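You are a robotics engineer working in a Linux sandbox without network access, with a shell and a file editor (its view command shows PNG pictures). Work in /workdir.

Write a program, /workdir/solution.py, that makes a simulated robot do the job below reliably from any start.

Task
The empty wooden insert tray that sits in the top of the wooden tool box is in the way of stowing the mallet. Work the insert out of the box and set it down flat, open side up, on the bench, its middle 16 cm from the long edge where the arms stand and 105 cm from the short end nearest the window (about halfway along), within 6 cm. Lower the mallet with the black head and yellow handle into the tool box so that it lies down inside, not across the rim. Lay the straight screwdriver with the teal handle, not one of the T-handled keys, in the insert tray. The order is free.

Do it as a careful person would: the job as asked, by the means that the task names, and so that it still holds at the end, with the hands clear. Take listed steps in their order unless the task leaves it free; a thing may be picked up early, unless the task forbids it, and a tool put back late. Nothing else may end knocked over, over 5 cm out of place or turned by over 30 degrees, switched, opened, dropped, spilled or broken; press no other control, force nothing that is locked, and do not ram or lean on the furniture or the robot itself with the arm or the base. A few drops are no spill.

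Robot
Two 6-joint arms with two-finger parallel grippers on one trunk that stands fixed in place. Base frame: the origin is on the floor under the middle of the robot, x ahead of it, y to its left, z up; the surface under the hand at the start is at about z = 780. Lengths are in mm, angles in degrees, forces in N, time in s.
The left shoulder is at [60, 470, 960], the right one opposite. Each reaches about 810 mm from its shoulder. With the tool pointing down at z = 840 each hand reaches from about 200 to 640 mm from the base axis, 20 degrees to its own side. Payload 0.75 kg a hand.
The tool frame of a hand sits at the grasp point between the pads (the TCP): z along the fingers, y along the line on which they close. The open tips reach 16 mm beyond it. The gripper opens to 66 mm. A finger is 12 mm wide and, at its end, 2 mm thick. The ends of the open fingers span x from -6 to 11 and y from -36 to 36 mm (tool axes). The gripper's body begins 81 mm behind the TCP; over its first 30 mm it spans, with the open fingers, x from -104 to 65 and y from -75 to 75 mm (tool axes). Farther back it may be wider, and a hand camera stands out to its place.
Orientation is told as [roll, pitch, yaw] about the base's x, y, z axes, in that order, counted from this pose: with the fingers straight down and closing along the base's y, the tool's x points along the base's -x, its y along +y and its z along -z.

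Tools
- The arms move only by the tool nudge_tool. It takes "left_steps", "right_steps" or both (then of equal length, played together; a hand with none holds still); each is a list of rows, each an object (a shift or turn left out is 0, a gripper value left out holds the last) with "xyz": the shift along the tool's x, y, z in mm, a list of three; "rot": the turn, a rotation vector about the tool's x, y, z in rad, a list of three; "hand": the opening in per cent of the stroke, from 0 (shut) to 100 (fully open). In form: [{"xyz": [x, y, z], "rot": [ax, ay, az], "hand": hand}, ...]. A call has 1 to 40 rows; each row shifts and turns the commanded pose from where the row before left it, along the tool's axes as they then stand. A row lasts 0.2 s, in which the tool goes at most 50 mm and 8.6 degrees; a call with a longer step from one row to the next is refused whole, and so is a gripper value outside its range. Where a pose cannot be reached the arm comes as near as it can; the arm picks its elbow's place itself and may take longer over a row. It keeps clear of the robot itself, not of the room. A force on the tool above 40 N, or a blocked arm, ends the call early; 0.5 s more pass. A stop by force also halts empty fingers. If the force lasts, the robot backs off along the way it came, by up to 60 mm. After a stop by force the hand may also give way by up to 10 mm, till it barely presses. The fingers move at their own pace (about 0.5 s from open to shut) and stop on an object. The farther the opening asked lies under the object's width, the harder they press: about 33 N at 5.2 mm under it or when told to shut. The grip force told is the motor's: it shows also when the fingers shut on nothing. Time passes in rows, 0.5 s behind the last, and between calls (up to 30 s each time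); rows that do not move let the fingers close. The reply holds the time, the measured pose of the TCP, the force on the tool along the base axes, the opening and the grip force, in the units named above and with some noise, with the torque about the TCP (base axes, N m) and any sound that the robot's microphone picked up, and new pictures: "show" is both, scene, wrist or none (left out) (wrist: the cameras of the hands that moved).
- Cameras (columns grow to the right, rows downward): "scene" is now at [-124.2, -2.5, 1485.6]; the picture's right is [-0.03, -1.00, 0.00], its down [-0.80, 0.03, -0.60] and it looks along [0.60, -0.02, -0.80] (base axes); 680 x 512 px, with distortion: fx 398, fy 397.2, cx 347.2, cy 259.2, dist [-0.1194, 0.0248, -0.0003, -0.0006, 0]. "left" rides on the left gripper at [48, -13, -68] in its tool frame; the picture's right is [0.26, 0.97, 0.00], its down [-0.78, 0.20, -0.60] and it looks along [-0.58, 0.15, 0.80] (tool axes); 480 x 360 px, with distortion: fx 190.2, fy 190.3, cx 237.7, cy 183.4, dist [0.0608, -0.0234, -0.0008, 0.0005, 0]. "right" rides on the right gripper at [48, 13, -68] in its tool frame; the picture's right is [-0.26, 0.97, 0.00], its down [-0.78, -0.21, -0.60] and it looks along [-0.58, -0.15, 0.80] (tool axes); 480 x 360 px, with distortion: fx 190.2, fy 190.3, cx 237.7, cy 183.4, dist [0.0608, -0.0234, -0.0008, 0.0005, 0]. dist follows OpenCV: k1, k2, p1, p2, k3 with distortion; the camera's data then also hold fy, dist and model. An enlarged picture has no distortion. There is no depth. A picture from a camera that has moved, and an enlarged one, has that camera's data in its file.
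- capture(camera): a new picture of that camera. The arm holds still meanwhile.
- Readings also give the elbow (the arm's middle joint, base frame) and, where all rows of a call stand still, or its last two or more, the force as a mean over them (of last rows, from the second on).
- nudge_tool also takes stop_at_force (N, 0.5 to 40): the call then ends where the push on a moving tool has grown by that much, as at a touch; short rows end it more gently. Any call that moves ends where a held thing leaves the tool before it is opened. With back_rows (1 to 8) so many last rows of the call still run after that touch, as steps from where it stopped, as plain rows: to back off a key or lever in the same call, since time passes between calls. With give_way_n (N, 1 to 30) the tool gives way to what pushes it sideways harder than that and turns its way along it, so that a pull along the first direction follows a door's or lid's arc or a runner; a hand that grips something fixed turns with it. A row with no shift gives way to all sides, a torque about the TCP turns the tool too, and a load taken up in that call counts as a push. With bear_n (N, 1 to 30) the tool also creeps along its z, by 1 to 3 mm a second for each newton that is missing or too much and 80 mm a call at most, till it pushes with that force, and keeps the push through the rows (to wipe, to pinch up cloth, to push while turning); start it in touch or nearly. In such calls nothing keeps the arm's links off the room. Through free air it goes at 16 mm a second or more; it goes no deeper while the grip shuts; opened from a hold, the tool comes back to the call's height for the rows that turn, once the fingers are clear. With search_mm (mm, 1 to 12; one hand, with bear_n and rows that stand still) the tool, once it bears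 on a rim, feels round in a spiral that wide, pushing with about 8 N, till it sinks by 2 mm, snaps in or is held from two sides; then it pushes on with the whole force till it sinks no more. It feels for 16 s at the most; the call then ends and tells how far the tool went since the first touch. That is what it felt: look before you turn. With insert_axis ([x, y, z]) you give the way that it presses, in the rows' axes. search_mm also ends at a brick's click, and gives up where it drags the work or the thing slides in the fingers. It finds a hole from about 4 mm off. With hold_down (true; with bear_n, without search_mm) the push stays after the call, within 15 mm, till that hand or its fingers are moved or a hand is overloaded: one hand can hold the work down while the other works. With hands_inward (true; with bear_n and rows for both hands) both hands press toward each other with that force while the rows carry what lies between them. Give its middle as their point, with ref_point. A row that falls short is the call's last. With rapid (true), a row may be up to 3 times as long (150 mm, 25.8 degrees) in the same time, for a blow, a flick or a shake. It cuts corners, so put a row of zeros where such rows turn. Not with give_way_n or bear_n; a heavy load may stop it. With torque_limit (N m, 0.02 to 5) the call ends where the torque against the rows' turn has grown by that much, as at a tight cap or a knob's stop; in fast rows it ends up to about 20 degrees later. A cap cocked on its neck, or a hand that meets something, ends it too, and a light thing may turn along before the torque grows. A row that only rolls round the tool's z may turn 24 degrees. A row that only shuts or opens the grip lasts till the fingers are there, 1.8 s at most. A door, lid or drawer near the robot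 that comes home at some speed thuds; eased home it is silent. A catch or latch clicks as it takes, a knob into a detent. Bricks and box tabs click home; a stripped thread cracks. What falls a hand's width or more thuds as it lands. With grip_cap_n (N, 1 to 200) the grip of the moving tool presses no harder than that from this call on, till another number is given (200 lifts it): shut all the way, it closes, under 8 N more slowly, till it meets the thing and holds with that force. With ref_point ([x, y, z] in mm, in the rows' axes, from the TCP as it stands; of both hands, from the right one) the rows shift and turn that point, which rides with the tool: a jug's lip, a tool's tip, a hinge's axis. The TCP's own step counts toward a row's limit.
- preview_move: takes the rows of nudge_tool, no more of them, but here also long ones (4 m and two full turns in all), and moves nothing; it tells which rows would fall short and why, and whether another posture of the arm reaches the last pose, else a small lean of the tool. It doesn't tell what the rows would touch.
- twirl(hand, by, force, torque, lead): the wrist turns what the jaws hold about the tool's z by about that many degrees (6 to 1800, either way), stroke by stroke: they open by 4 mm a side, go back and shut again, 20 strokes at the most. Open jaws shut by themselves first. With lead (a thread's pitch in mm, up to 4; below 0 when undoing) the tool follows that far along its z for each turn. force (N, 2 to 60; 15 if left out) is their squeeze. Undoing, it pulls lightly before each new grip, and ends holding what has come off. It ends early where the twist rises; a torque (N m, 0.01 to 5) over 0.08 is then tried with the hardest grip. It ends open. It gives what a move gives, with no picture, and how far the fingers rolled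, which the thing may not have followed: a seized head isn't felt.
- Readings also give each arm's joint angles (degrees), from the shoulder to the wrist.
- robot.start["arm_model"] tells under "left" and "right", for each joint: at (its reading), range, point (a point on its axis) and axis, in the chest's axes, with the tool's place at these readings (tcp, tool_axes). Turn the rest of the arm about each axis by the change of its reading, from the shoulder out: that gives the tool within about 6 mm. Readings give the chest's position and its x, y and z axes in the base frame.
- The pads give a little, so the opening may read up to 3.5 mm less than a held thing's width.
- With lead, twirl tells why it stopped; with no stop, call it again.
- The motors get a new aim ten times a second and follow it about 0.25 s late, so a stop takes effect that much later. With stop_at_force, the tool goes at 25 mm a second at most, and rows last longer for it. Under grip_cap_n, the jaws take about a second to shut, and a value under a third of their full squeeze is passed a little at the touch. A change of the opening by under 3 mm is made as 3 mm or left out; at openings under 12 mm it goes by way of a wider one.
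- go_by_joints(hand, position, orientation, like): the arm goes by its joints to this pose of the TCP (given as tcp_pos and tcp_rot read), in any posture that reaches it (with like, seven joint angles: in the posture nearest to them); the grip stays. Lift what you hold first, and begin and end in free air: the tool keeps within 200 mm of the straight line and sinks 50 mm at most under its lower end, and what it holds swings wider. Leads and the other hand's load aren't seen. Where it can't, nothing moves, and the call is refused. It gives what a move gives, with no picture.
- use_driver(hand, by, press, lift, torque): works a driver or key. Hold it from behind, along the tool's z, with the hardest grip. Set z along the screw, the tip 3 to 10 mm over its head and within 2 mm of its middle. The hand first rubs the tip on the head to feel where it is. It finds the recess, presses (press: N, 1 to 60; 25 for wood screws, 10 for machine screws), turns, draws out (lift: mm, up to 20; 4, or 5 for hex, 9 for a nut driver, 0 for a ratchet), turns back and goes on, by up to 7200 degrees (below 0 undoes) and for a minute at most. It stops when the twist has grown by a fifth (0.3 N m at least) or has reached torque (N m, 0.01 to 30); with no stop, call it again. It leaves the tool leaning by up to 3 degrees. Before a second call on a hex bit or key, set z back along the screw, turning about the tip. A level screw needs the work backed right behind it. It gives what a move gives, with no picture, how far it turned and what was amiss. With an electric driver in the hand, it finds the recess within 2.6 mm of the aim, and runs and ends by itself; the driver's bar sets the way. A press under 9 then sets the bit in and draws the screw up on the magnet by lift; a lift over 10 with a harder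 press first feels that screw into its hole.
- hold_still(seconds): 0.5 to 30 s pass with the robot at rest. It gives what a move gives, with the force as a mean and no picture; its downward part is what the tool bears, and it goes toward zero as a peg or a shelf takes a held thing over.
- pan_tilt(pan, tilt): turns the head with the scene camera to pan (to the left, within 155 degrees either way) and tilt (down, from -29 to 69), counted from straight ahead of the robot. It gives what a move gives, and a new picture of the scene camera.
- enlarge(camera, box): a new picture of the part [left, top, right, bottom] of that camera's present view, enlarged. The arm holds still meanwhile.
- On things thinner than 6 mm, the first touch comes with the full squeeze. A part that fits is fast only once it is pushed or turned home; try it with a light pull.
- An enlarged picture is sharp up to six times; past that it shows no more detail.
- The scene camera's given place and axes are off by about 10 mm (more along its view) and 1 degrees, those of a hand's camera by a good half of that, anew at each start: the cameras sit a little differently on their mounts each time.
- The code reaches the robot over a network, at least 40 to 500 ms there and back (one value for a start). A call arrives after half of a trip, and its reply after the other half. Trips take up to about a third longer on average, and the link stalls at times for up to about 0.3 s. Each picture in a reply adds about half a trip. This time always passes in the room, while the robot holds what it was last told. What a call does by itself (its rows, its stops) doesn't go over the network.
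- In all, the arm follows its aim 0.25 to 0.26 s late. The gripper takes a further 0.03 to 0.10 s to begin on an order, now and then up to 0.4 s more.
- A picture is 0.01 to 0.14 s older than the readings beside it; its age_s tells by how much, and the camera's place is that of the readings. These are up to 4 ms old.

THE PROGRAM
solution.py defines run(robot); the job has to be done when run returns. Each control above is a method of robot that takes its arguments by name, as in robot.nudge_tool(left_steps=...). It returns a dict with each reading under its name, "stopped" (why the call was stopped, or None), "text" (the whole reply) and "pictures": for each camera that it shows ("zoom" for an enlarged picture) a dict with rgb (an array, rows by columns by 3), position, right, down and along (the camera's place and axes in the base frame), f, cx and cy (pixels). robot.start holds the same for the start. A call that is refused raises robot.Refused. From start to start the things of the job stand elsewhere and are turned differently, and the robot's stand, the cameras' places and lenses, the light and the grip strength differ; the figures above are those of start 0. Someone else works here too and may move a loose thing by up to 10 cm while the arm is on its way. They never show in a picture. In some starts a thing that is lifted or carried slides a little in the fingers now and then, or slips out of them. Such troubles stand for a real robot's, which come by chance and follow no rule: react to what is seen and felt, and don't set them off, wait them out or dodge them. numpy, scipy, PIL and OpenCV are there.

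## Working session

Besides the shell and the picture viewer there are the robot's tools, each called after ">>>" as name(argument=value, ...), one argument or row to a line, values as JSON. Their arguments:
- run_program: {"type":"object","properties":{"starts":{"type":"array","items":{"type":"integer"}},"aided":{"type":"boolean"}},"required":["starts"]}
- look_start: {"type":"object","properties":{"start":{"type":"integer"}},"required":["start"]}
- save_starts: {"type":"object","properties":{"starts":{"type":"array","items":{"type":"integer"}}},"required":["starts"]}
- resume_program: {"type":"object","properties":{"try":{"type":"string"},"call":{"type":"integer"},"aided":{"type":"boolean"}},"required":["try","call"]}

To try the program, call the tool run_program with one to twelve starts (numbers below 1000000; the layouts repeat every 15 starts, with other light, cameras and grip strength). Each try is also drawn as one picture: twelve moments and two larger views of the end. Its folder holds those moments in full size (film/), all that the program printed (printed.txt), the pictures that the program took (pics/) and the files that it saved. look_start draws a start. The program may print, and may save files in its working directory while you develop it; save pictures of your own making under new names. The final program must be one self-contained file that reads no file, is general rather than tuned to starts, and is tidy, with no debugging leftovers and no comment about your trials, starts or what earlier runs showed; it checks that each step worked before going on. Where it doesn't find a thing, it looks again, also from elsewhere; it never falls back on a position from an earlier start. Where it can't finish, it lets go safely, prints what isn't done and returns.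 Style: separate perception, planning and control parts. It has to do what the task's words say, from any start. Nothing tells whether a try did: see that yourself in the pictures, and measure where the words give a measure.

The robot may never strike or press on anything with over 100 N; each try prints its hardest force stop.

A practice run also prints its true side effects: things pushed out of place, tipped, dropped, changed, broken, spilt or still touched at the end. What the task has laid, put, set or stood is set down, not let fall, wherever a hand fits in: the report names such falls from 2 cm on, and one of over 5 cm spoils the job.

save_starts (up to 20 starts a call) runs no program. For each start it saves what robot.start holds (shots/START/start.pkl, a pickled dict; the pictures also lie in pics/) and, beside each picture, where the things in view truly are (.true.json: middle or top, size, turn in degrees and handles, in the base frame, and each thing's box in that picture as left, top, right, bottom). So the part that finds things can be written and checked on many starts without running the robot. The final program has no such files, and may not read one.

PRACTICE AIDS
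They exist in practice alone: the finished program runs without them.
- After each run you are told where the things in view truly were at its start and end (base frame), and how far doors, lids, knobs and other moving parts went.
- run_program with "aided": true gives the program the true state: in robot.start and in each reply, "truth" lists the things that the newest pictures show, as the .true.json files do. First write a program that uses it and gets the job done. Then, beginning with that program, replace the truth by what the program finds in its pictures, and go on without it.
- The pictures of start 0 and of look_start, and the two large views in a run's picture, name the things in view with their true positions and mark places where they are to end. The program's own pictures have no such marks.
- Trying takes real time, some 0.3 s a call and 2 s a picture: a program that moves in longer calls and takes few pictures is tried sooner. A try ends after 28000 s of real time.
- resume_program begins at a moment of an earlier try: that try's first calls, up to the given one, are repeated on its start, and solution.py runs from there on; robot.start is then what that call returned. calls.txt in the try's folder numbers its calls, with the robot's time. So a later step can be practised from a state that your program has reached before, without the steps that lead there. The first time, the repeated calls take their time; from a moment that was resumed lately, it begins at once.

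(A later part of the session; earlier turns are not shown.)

```bash
cd /workdir; ls -la . src dev; wc -l src/*; cat src/00_head.py src/10_geometry.py src/20_things.py src/25_robot_shape.py
```

```text
.:
total 60
drwxr-xr-x  9 agent agent  4096 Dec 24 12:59 .
drwxr-xr-x 22 root  root   4096 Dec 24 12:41 ..
drwxr-xr-x  2 agent agent  4096 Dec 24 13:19 dev
drwxr-xr-x  2 agent agent  4096 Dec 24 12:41 pics
drwxr-xr-x  7 agent agent  4096 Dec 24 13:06 runs
drwxr-xr-x 22 agent agent  4096 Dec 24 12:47 shots
-rw-r--r--  1 agent agent 20996 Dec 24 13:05 solution.py
drwxr-xr-x  2 agent agent  4096 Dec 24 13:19 src
drwxr-xr-x  3 agent agent  4096 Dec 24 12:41 start0
drwxr-xr-x  2 agent agent  4096 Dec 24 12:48 view

dev:
total 68
drwxr-xr-x 2 agent agent 4096 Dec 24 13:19 .
drwxr-xr-x 9 agent agent 4096 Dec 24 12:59 ..
-rw-r--r-- 1 agent agent   48 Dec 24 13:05 build_exp.sh
-rw-r--r-- 1 agent agent 1210 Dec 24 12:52 cam.py
-rw-r--r-- 1 agent agent 1570 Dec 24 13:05 e1.py
-rw-r--r-- 1 agent agent 1918 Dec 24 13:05 exp_common.py
-rw-r--r-- 1 agent agent 1623 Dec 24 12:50 explore_lib.py
-rw-r--r-- 1 agent agent 2042 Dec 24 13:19 lib.py
-rw-r--r-- 1 agent agent  638 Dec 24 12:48 mont.py
-rw-r--r-- 1 agent agent 1288 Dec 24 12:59 t1.py
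-rw-r--r-- 1 agent agent 1391 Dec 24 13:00 t2.py
-rw-r--r-- 1 agent agent  856 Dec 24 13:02 t3.py
-rw-r--r-- 1 agent agent 2623 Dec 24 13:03 t4.py
-rw-r--r-- 1 agent agent 1070 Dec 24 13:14 t5.py
-rw-r--r-- 1 agent agent 1394 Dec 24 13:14 t6.py
-rw-r--r-- 1 agent agent 1554 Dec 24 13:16 t7.py
-rw-r--r-- 1 agent agent  891 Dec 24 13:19 t8.py

src:
total 60
drwxr-xr-x 2 agent agent 4096 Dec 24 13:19 .
drwxr-xr-x 9 agent agent 4096 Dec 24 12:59 ..
-rw-r--r-- 1 agent agent  197 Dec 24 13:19 00_head.py
-rw-r--r-- 1 agent agent 5892 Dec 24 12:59 10_geometry.py
-rw-r--r-- 1 agent agent 2379 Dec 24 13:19 20_things.py
-rw-r--r-- 1 agent agent 1105 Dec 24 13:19 25_robot_shape.py
-rw-r--r-- 1 agent agent 6909 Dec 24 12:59 30_camera.py
-rw-r--r-- 1 agent agent 8306 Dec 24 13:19 50_kinematics.py
-rw-r--r-- 1 agent agent 9657 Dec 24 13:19 60_grasps.py
   10 src/00_head.py
  166 src/10_geometry.py
   45 src/20_things.py
   27 src/25_robot_shape.py
  128 src/30_camera.py
  172 src/50_kinematics.py
  211 src/60_grasps.py
  759 total
import itertools
from dataclasses import dataclass

import cv2
import numpy as np
from scipy import ndimage
from scipy.sparse.csgraph import dijkstra
from scipy.spatial.transform import Rotation


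# ----------------------------------------------------------------------------
# Geometry
# ----------------------------------------------------------------------------

UP = np.array([0.0, 0.0, 1.0])
TOOL_DOWN = np.diag([-1.0, 1.0, -1.0])


def unit(v):
    v = np.asarray(v, float)
    return v / np.linalg.norm(v, axis=-1, keepdims=True)


def turn(axis, degrees):
    """Rotation matrix about an axis."""
    return Rotation.from_rotvec(unit(axis) * np.radians(degrees)).as_matrix()


def heading(v):
    """Direction of a vector seen from above, in degrees."""
    return float(np.degrees(np.arctan2(v[1], v[0])))


def direction(degrees):
    return np.array([np.cos(np.radians(degrees)), np.sin(np.radians(degrees)), 0.0])


def wrap(degrees, period=360.0):
    return (degrees + period / 2) % period - period / 2


class Pose:
    """A rigid placement: position p and rotation matrix R."""

    def __init__(self, p=(0, 0, 0), R=None):
        self.p = np.array(p, float)
        self.R = np.eye(3) if R is None else np.array(R, float)

    @staticmethod
    def flat(x, y, z, yaw):
        return Pose((x, y, z), turn(UP, yaw))

    @staticmethod
    def small(six):
        """From a shift in mm and a rotation vector in degrees."""
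        return Pose(six[:3], Rotation.from_rotvec(np.radians(six[3:6])).as_matrix())

    def __matmul__(self, other):
        return Pose(self.R @ other.p + self.p, self.R @ other.R)

    def __repr__(self):
        rpy = Rotation.from_matrix(self.R).as_euler("xyz", degrees=True)
        return f"{np.round(self.p, 1).tolist()} {np.round(rpy, 1).tolist()}"

    def six(self):
        return np.r_[self.p, Rotation.from_matrix(self.R).as_rotvec(degrees=True)]

    def inverse(self):
        return Pose(-self.R.T @ self.p, self.R.T)

    def apply(self, points):
        return np.asarray(points, float) @ self.R.T + self.p

    def local(self, points):
        return (np.asarray(points, float) - self.p) @ self.R

    def shifted(self, shift):
        return Pose(self.p + shift, self.R)

    def nudged(self, six):
        """Shifted and turned about its own origin, along the outer axes."""
        step = Pose.small(six)
        return Pose(self.p + step.p, step.R @ self.R)

    def toward(self, other, share):
        spin = Rotation.from_matrix(self.R.T @ other.R).as_rotvec()
        return Pose(self.p + share * (other.p - self.p), self.R @ Rotation.from_rotvec(share * spin).as_matrix())

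    def gap(self, other):
        """Distance in mm and angle in degrees to another pose."""
        cosine = np.clip((np.trace(self.R.T @ other.R) - 1) / 2, -1, 1)
        return float(np.linalg.norm(other.p - self.p)), float(np.degrees(np.arccos(cosine)))

    @property
    def yaw(self):
        return heading(self.R[:, 0])

    @property
    def tilt(self):
        return float(np.degrees(np.arccos(np.clip(self.R[2, 2], -1, 1))))


class Block:
    """A cuboid between two corners given in a frame."""

    def __init__(self, low, high, frame=None):
        self.low, self.high = np.minimum(low, high).astype(float), np.maximum(low, high).astype(float)
        self.frame = frame or Pose()

    def placed(self, pose):
        return Block(self.low, self.high, pose @ self.frame)

    def grown(self, margin):
        return Block(self.low - margin, self.high + margin, self.frame)

    def distance(self, points):
        """Signed distance of points from the surface."""
        q = self.frame.local(points)
        d = np.maximum(self.low - q, q - self.high)
        return np.linalg.norm(np.maximum(d, 0), axis=-1) + np.minimum(d.max(axis=-1), 0)

    def hides(self, eye, points):
        """Whether the block lies between the eye and each point."""
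        origin = self.frame.local(eye)
        ray = self.frame.local(points) - origin
        ray = np.where(np.abs(ray) < 1e-9, 1e-9, ray)
        a, b = (self.low - origin) / ray, (self.high - origin) / ray
        enter, leave = np.minimum(a, b).max(axis=-1), np.maximum(a, b).min(axis=-1)
        return (enter < leave) & (enter < 1) & (leave > 0)

    def skin(self, step):
        """Points spread over the surface."""
        axes = [np.linspace(a, b, int(np.ceil((b - a) / step)) + 1) for a, b in zip(self.low, self.high)]
        grid = np.stack(np.meshgrid(*axes, indexing="ij"), -1).reshape(-1, 3)
        outer = (np.isclose(grid, self.low) | np.isclose(grid, self.high)).any(axis=1)
        return self.frame.apply(grid[outer])


def bar(a, b, radius):
    """A block of square section from point a to point b."""
    along = unit(b - a)
    side = unit(np.cross(UP if abs(along[2]) < 0.99 else [1.0, 0, 0], along))
    frame = Pose(a, np.column_stack([along, side, np.cross(along, side)]))
    return Block((0, -radius, -radius), (np.linalg.norm(b - a), radius, radius), frame)


def placed(blocks, pose):
    return [block.placed(pose) for block in blocks]


def hidden(blocks, eye, points):
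    out = np.zeros(np.shape(points)[:-1], bool)
    for block in blocks:
        out |= block.hides(eye, points)
    return out


def outline(half_x, half_y, z):
    """The four sides of a level rectangle, as pairs of points."""
    c = [(half_x, half_y, z), (-half_x, half_y, z), (-half_x, -half_y, z), (half_x, -half_y, z)]
    return [(c[i], c[(i + 1) % 4]) for i in range(4)]


def uprights(half_x, half_y, low, high):
    return [((sx * half_x, sy * half_y, low), (sx * half_x, sy * half_y, high)) for sx in (-1, 1) for sy in (-1, 1)]


def open_case(half_x, half_y, height, wall, floor):
    """Floor and four walls of an open case that stands on its frame's origin."""
    blocks = [Block((-half_x, -half_y, 0), (half_x, half_y, floor))]
    for s in (-1, 1):
        blocks.append(Block((s * half_x, -half_y, 0), (s * (half_x - wall), half_y, height)))
        blocks.append(Block((-half_x, s * half_y, 0), (half_x, s * (half_y - wall), height)))
    return blocks


# ----------------------------------------------------------------------------
# What the things look like (mm, each in its own frame)
# ----------------------------------------------------------------------------

BENCH_Z = 780.0
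BENCH_SIZE = (1220.0, 2120.0)
GOAL_FROM_EDGE, GOAL_FROM_END, GOAL_TOLERANCE = 160.0, 1050.0, 60.0

BOX_HALF, BOX_HEIGHT, BOX_WALL, BOX_FLOOR = (125.0, 200.0), 178.0, 11.0, 10.0
BOX_INNER = (BOX_HALF[0] - BOX_WALL, BOX_HALF[1] - BOX_WALL)
LEDGE_TOP, LEDGE_SIZE = 148.0, 10.0
BOX_BLOCKS = open_case(*BOX_HALF, BOX_HEIGHT, BOX_WALL, BOX_FLOOR) + [
    Block((s * BOX_INNER[0], -BOX_INNER[1], LEDGE_TOP - LEDGE_SIZE), (s * (BOX_INNER[0] - LEDGE_SIZE), BOX_INNER[1], LEDGE_TOP))
    for s in (-1, 1)]
BOX_EDGES = (outline(*BOX_HALF, BOX_HEIGHT) + outline(*BOX_INNER, BOX_HEIGHT) + outline(*BOX_HALF, 0.0)
             + uprights(*BOX_HALF, 0.0, BOX_HEIGHT) + outline(*BOX_INNER, BOX_FLOOR)
             + [((s * x, -BOX_INNER[1], z), (s * x, BOX_INNER[1], z)) for s in (-1, 1)
                for x, z in ((BOX_INNER[0], LEDGE_TOP), (BOX_INNER[0] - LEDGE_SIZE, LEDGE_TOP - LEDGE_SIZE))])

TRAY_HALF, TRAY_HEIGHT, TRAY_WALL = (112.0, 98.0), 28.0, 6.0
TRAY_INNER = (TRAY_HALF[0] - TRAY_WALL, TRAY_HALF[1] - TRAY_WALL)
TRAY_BLOCKS = open_case(*TRAY_HALF, TRAY_HEIGHT, TRAY_WALL, TRAY_WALL)
TRAY_EDGES = (outline(*TRAY_HALF, TRAY_HEIGHT) + outline(*TRAY_INNER, TRAY_HEIGHT)
              + outline(*TRAY_INNER, TRAY_WALL) + outline(*TRAY_HALF, 0.0))

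# Mallet: origin in the middle of the head, x along the handle. Handle parts are (from, to, radius).
HEAD_RADIUS, HEAD_HALF = 29.0, 50.5
SHAFT, GRIP, CAP = (29.0, 188.0, 11.5), (188.0, 273.0, 15.5), (273.0, 290.0, 14.0)
MALLET_DROOP = 3.0
MALLET_BLOCKS = [Block((-HEAD_RADIUS, -HEAD_HALF, -12), (HEAD_RADIUS, HEAD_HALF, 12), Pose(R=turn([0, 1, 0], a)))
                 for a in (0, 45, 90, 135)] + [Block((a, -r, -r), (b, r, r)) for a, b, r in (SHAFT, GRIP, CAP)]

# Screwdriver: origin in the middle of the handle, x toward the tip.
HANDLE, BLADE = (-35.0, 35.0, 9.0), (35.0, 120.0, 2.3)
DRIVER_BLOCKS = [Block((a, -r, -r), (b, r, r)) for a, b, r in (HANDLE, BLADE)]


def lying_mallet(x, y, yaw, floor=BENCH_Z):
    return Pose((x, y, floor + HEAD_RADIUS), turn(UP, yaw) @ turn([0, 1, 0], MALLET_DROOP))


def lying_driver(x, y, yaw, floor=BENCH_Z):
    return Pose.flat(x, y, floor + HANDLE[2], yaw)


# The robot: its hand in the tool frame, its stand in the base frame.
TIP, STROKE = 17.0, 66.0
PALM_BLOCKS = [Block((-28, -75, -116), (26, 75, -81)), Block((-104, -26, -140), (-28, 26, -84)),
               Block((42, -24, -88), (65, 24, -67)), Block((-36, -36, -215), (36, 36, -116))]
STAND_BLOCKS = [Block((-200, -640, 700), (182, 640, 838))] + [
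    Block((-30, s * 385, 838), (145, s * 555, 985)) for s in (-1, 1)]


def finger_blocks(opening):
    steps = ((TIP, 2, -4, 10, 7), (2, -14, -8, 15, 14), (-14, -32, -11, 20, 23), (-32, -81, -18, 30, 42))
    return [Block((x0, s * opening / 2, z0), (x1, s * (opening / 2 + thick), z1))
            for s in (-1, 1) for z0, z1, x0, x1, thick in steps]


def fingertips(opening):
    return np.array([(x, s * (opening / 2 + 1), TIP) for x in (-3, 9) for s in (-1, 1)])


def arm_blocks(shoulder, elbow, wrist):
    return [bar(shoulder, elbow, 60), bar(elbow, wrist, 28), bar(wrist + 0.4 * (elbow - wrist), wrist, 42),
            Block(elbow - 75, elbow + 75)]


def skin(blocks, step):
    return np.concatenate([block.skin(step) for block in blocks])
```

```bash
cd /workdir; cat src/30_camera.py src/50_kinematics.py
```

```text
# ----------------------------------------------------------------------------
# Perception: pictures and edge fitting
# ----------------------------------------------------------------------------

class View:
    """A picture with its lens, the pose of its camera and the robot's parts that hide things in it."""

    def __init__(self, picture, screens=()):
        self.rgb = np.ascontiguousarray(picture["rgb"])
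        axes = np.column_stack([picture["right"], picture["down"], picture["along"]])
        self.told = Pose(picture["position"], Rotation.from_matrix(axes).as_matrix())
        self.pose = self.told
        self.focal = np.array([picture["f"], picture.get("fy", picture["f"])], float)
        self.centre = np.array([picture["cx"], picture["cy"]], float)
        self.dist = np.array(picture.get("dist", np.zeros(5)), float)
        self.size = np.array(self.rgb.shape[1::-1])
        self.screens = placed(screens, self.told.inverse())
        self.shade = np.log(cv2.GaussianBlur(self.rgb.astype(np.float32), (0, 0), 0.7) + 12.0)

    def pixels(self, q):
        """Pixels of points given in the camera's frame."""
        n = q[..., :2] / np.maximum(q[..., 2:], 1e-3)
        r2 = np.minimum((n ** 2).sum(-1, keepdims=True), 2.8)
        k1, k2, p1, p2, _ = self.dist
        x, y = np.clip(n[..., :1], -2, 2), np.clip(n[..., 1:], -2, 2)
        skew = np.concatenate([2 * p1 * x * y + p2 * (r2 + 2 * x * x), p1 * (r2 + 2 * y * y) + 2 * p2 * x * y], -1)
        return (n * (1 + k1 * r2 + k2 * r2 ** 2) + skew) * self.focal + self.centre

    def project(self, points):
        return self.pixels(self.pose.local(points))

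    def rays(self, pixels):
        pixels = np.asarray(pixels, float)
        n = (pixels - self.centre) / self.focal
        ones = np.ones(n.shape[:-1] + (1,))
        for _ in range(12):
            n = n + (pixels - self.pixels(np.concatenate([n, ones], -1))) / self.focal
        return np.concatenate([n, ones], -1) @ self.pose.R.T

    def on_level(self, pixels, z):
        """Where the rays through the pixels meet a level plane."""
        rays = self.rays(pixels)
        return self.pose.p + rays * (z - self.pose.p[2]) / np.minimum(rays[..., 2:], -1e-3)

    def shows(self, points, blocks=(), border=3):
        """Whether points lie in the picture with neither the robot nor the blocks before them."""
        q = self.pose.local(points)
        uv = self.pixels(q)
        inside = (q[..., 2] > 10) & (uv >= border).all(-1) & (uv <= self.size - 1 - border).all(-1)
        return inside & ~hidden(self.screens, np.zeros(3), q) & ~hidden(blocks, self.pose.p, points)

    def sample(self, image, uv):
        flat = np.clip(uv, -1e4, 1e4).reshape(-1, uv.shape[-2], 2).astype(np.float32)
        out = cv2.remap(image, flat[..., 0], flat[..., 1], cv2.INTER_LINEAR, borderMode=cv2.BORDER_REPLICATE)
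        return out.reshape(uv.shape[:-1] + image.shape[2:])


def edge_pieces(edges, length):
    """Cuts edges into pieces, each given by seven points along it."""
    pieces = []
    for a, b in np.array(edges, float):
        count = max(1, round(np.linalg.norm(b - a) / length))
        shares = (np.arange(count)[:, None] + np.linspace(0.08, 0.92, 7)) / count
        pieces.append(a + shares[..., None] * (b - a))
    return np.concatenate(pieces)


def edge_candidates(view, uv, normals, reach, keep=7):
    """Offsets and strengths of the colour steps that run parallel to each projected piece."""
    offsets = np.arange(-reach, reach + 0.25, 0.5)
    strips = view.sample(view.shade, uv[:, :, None] + offsets[:, None] * normals[:, None, None])
    slopes = np.gradient(strips, 0.5, axis=2)
    profile = np.linalg.norm(np.median(slopes, axis=1), axis=-1) / np.sqrt(3)
    inner = profile[:, 1:-1]
    peaks = np.where((inner >= profile[:, :-2]) & (inner > profile[:, 2:]), inner, 0.0)
    best = np.argsort(-peaks, axis=1)[:, :keep]
    left, top, right = (np.take_along_axis(profile, best + i, 1) for i in range(3))
    place = offsets[best + 1] + 0.25 * (left - right) / np.minimum(left - 2 * top + right, -1e-9)
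    height = np.take_along_axis(peaks, best, 1)
    return np.where(height > 0, place, 1e3), height ** 2 / (height ** 2 + 0.035 ** 2)


def fit_edges(measures, sigma, starts=150):
    """Finds the parameters, zero beforehand give or take sigma, that lay model edges onto picture edges.

    measures holds (view, locate) pairs; locate(parameters) gives the visible pieces in the camera's frame.
    Returns the parameters, the share of the pieces that found an edge, and the parameters' covariance.
    """
    sigma = np.asarray(sigma, float)
    size = len(sigma)
    rng = np.random.default_rng(0)
    best = np.zeros(size)
    for widths, count in (((8, 6, 4, 3, 2.5, 2, 1.5, 1.5), starts), ((3, 2.5, 2, 1.5, 1.2, 1.2), starts // 4), ((1.2, 1.0, 1.0, 1.0), 1)):
        parts = []
        for view, locate in measures:
            uv = view.pixels(locate(best * sigma))
            normals = unit(uv[:, -1] - uv[:, 0]) @ np.array([[0, 1.0], [-1, 0]])
            moved = [view.pixels(locate((best + 0.02 * e) * sigma)[:, 3]) - uv[:, 3] for e in np.eye(size)]
            slope = np.einsum("kmi,mi->mk", np.array(moved), normals) / 0.02
            spread = np.median(np.linalg.norm(slope, axis=1))
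            reach = int(np.clip(3 * spread + 5, 8, 70)) if count == starts else 10
            parts.append((slope, *edge_candidates(view, uv, normals, reach, 12)))
        slope, place, strength = (np.concatenate(part) for part in zip(*parts))
        scatter = 1.0 if count == starts else min(1.0, 3.0 / np.median(np.linalg.norm(slope, axis=1)))
        steps = rng.normal(size=(count, size)) * scatter
        steps[0] = 0
        for width in widths:
            miss = place - (steps @ slope.T)[..., None]
            pull = strength * np.exp(-0.5 * (miss / width) ** 2)
            pick = pull.argmax(axis=2)[..., None]
            support = np.take_along_axis(pull, pick, 2)[..., 0]
            weight = support / max(width, 1.0) ** 2
            normal = np.einsum("nm,mi,mj->nij", weight, slope, slope, optimize=True) + np.eye(size)
            right = (weight * np.take_along_axis(miss, pick, 2)[..., 0]) @ slope - (best + steps)
            steps = steps + np.linalg.solve(normal, right[..., None])[..., 0]
        winner = np.argmax(support.sum(axis=1) - 0.25 * ((best + steps) ** 2).sum(axis=1))
        best = best + steps[winner]
    return best * sigma, float(support[winner].mean()), np.linalg.inv(normal[winner]) * np.outer(sigma, sigma)


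def visible_pieces(view, pieces, pose, blocks):
    """The pieces of a thing's edges that show in a view; blocks are what may hide them."""
    points = pose.apply(pieces)
    uv = view.project(points)
    seen = view.shows(points, [block.grown(-0.4) for block in blocks]).all(axis=1)
    return pieces[seen & (np.linalg.norm(uv[:, -1] - uv[:, 0], axis=1) > 4)]


# ----------------------------------------------------------------------------
# Planning: reach, clearance and routes
# ----------------------------------------------------------------------------

class Track:
    """Tool poses at short steps along straight legs through the given poses."""

    def __init__(self, poses, mm=20.0, degrees=8.0):
        points, turns = [poses[0].p[None]], [poses[0].R[None]]
        for a, b in zip(poses, poses[1:]):
            spin = Rotation.from_matrix(a.R.T @ b.R).as_rotvec()
            count = int(np.ceil(max(np.linalg.norm(b.p - a.p) / mm, np.degrees(np.linalg.norm(spin)) / degrees, 1e-6)))
            shares = np.arange(1, count + 1)[:, None] / count
            points.append(a.p + shares * (b.p - a.p))
            turns.append(a.R @ Rotation.from_rotvec(shares * spin).as_matrix())
        self.p, self.R = np.concatenate(points), np.concatenate(turns)

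    def poses(self):
        return [Pose(p, R) for p, R in zip(self.p, self.R)]

    def carry(self, points):
        return points @ self.R.transpose(0, 2, 1) + self.p[:, None]


class Kinematics:
    """One arm: waist, shoulder, elbow and a spherical wrist, in its elbow-up posture."""

    def __init__(self, start, side):
        model = start["arm_model"][side]
        points = np.array(model["point"]) + start["chest position"]
        self.shoulder, elbow, wrist = points[1], points[3], points[5]
        self.upper, self.fore = np.linalg.norm(elbow - self.shoulder), np.linalg.norm(wrist - elbow)
        self.hand = np.linalg.norm(np.array(model["tcp"]) + start["chest position"] - wrist)
        self.sense = np.sign(model["axis"][0][2])
        self.limits = np.array(model["range"])[[0, 1, 3, 4, 5, 6]]
        self.crook = np.radians(model["at"][3]) - np.arccos(unit(elbow - self.shoulder) @ unit(wrist - elbow))

    def solve(self, track):
        """Elbows, wrists, spare reach (mm) and spare joint travel (degrees) along a track."""
        wrists = track.p - self.hand * track.R[:, :, 2]
        d = wrists - self.shoulder
        span = np.linalg.norm(d, axis=1)
        longest = self.upper + self.fore
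        spare = np.minimum(longest - span, np.hypot(d[:, 0], d[:, 1]) - 150)
        s = np.clip(span, 100, longest - 0.01)
        way = np.arctan2(d[:, 1], d[:, 0])
        lean = np.arccos(d[:, 2] / span) - np.arccos((self.upper ** 2 + s ** 2 - self.fore ** 2) / (2 * self.upper * s))
        bend = np.arccos((s ** 2 - self.upper ** 2 - self.fore ** 2) / (2 * self.upper * self.fore))
        elbows = self.shoulder + self.upper * np.c_[np.sin(lean) * np.cos(way), np.sin(lean) * np.sin(way), np.cos(lean)]
        M = Rotation.from_euler("ZY", np.c_[way, lean + bend]).as_matrix().transpose(0, 2, 1) @ track.R
        joints = np.degrees(np.c_[self.sense * way, lean - self.crook, bend + self.crook,
                                  self.sense * np.unwrap(np.arctan2(M[:, 1, 2], M[:, 0, 2])),
                                  np.arccos(np.clip(M[:, 2, 2], -1, 1)),
                                  self.sense * np.unwrap(np.arctan2(M[:, 2, 1], -M[:, 2, 0]))])
        travel = np.minimum(joints - self.limits[:, 0], self.limits[:, 1] - joints).min(axis=1)
        return elbows, wrists, spare, np.minimum(travel, joints[:, 4] - 12)


class Room:
    """Tells how much room an arm has along a track: 1 is ample, 0 is touching or out of reach.

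    Walls are kept clear of by everything. Fingers and load may touch the close blocks, and the rest
    of the arm may come nearer to these than to walls.
    """

    AMPLE_GAP, AMPLE_REACH, AMPLE_TRAVEL = 25.0, 30.0, 10.0
    PALM = skin(PALM_BLOCKS, 22)
    FOREARM_SHARES = np.linspace(0, 1, 11)[:, None]
    FOREARM_RADII = np.array([40, 40, 40, 40, 38, 26, 26, 26, 50, 55, 55])

    def __init__(self, kinematics, walls, close=(), opening=STROKE, load=None):
        self.kinematics, self.walls, self.close = kinematics, list(walls), list(close)
        self.soft = skin(finger_blocks(opening), 25)
        if load is not None:
            self.soft = np.concatenate([self.soft, load])

    def reach(self, track):
        _, _, spare, travel = self.kinematics.solve(track)
        return np.minimum(spare / self.AMPLE_REACH, travel / self.AMPLE_TRAVEL)

    def gap(self, track):
        elbows, wrists, _, _ = self.kinematics.solve(track)
        forearm = wrists[:, None] + self.FOREARM_SHARES * (elbows - wrists)[:, None]
        palm = track.carry(self.PALM)
        hand = np.concatenate([palm, track.carry(self.soft)], axis=1)
        return np.min([self.nearest(self.walls, hand), self.nearest(self.close, palm) + 12,
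                       self.nearest(self.walls + self.close, forearm, self.FOREARM_RADII)], axis=0)

    @staticmethod
    def nearest(blocks, points, radii=0.0):
        gap = np.full(len(points), 100.0)
        middle = points.mean(axis=1)
        extent = np.linalg.norm(points - middle[:, None], axis=2).max(axis=1) + np.max(radii)
        for block in blocks:
            near = block.distance(middle) - extent < np.minimum(gap, 50)
            if near.any():
                gap[near] = np.minimum(gap[near], (block.distance(points[near]) - radii).min(axis=1))
        return gap

    def ease(self, poses, wanted=-np.inf):
        """The least room on the way through the poses; an upper bound of it once it falls below wanted."""
        track = Track(poses)
        reach = min(1.0, self.reach(track).min())
        return reach if reach <= wanted else min(reach, self.gap(track).min() / self.AMPLE_GAP)


def leaning_tool(position, yaw, pitch=0.0, roll=0.0):
    """A tool pose with its x toward yaw; pitch leans the wrist that way, roll leans it sideways."""
    return Pose(position, turn(UP, yaw + 180) @ turn([1, 0, 0], roll) @ turn([0, 1, 0], -pitch) @ TOOL_DOWN)


def backed(tool, distance):
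    return tool.shifted(-distance * tool.R[:, 2])


def plan_route(room, start, goal, count=90):
    """Poses from start to goal that keep clear and stay high, turning the tool mainly about the vertical."""
    rng = np.random.default_rng(1)
    ends = Track([start]), Track([goal])
    least_gap = min(10.0, *(room.gap(end)[0] - 2 for end in ends))
    least_reach = min(0.3, *(room.reach(end)[0] - 0.05 for end in ends))

    def cost(a, b):
        track = Track([a, b], 30.0, 12.0)
        reach = room.reach(track)
        if reach.min() < least_reach:
            return np.inf
        gap = room.gap(track)
        if gap.min() < least_gap:
            return np.inf
        unease = (np.maximum(0, 1 - gap / 45) ** 2 * 12 + np.maximum(0, 1 - reach) ** 2 * 4
                  + np.clip((BENCH_Z + 160 - track.p[:, 2]) / 160, 0, 1) * 2)
        return length(a, b) * (1 + unease.mean())

    def length(a, b):
        distance, angle = a.gap(b)
        return np.hypot(distance, 1.5 * angle) + 15

    if cost(start, goal) < 1.15 * length(start, goal):
        return [start, goal]
    nodes = [start, goal]
    for _ in range(count * 12):
        base = nodes[rng.integers(2)]
        inward = (room.kinematics.shoulder - base.p) * [1, 1, 0]
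        if rng.random() < 0.4:
            position, spin = base.p + inward * rng.uniform(0, 0.3) + UP * rng.uniform(10, 200), rng.normal(0, 10)
        else:
            position = start.p + rng.random() * (goal.p - start.p) + inward * rng.uniform(0, 0.35) + rng.normal(0, 50, 3)
            position[2], spin = rng.uniform(BENCH_Z + 100, BENCH_Z + 340), rng.uniform(-180, 180)
        node = Pose(position, turn(UP, spin) @ base.R)
        if room.ease([node], 0.6) > 0.6:
            nodes.append(node)
            if len(nodes) == count:
                break
    costs = np.array([[length(a, b) for b in nodes] for a in nodes])
    known = np.zeros(costs.shape, bool)
    for _ in range(1500):
        total, before = dijkstra(costs, indices=0, return_predecessors=True)
        if not np.isfinite(total[1]):
            return None
        path = [1]
        while path[0] != 0:
            path.insert(0, before[path[0]])
        unknown = [(i, j) for i, j in zip(path, path[1:]) if not known[i, j]]
        if not unknown:
            return [nodes[i] for i in path]
        for i, j in unknown:
            costs[i, j] = costs[j, i] = cost(nodes[i], nodes[j])
            known[i, j] = known[j, i] = True
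    return None
```

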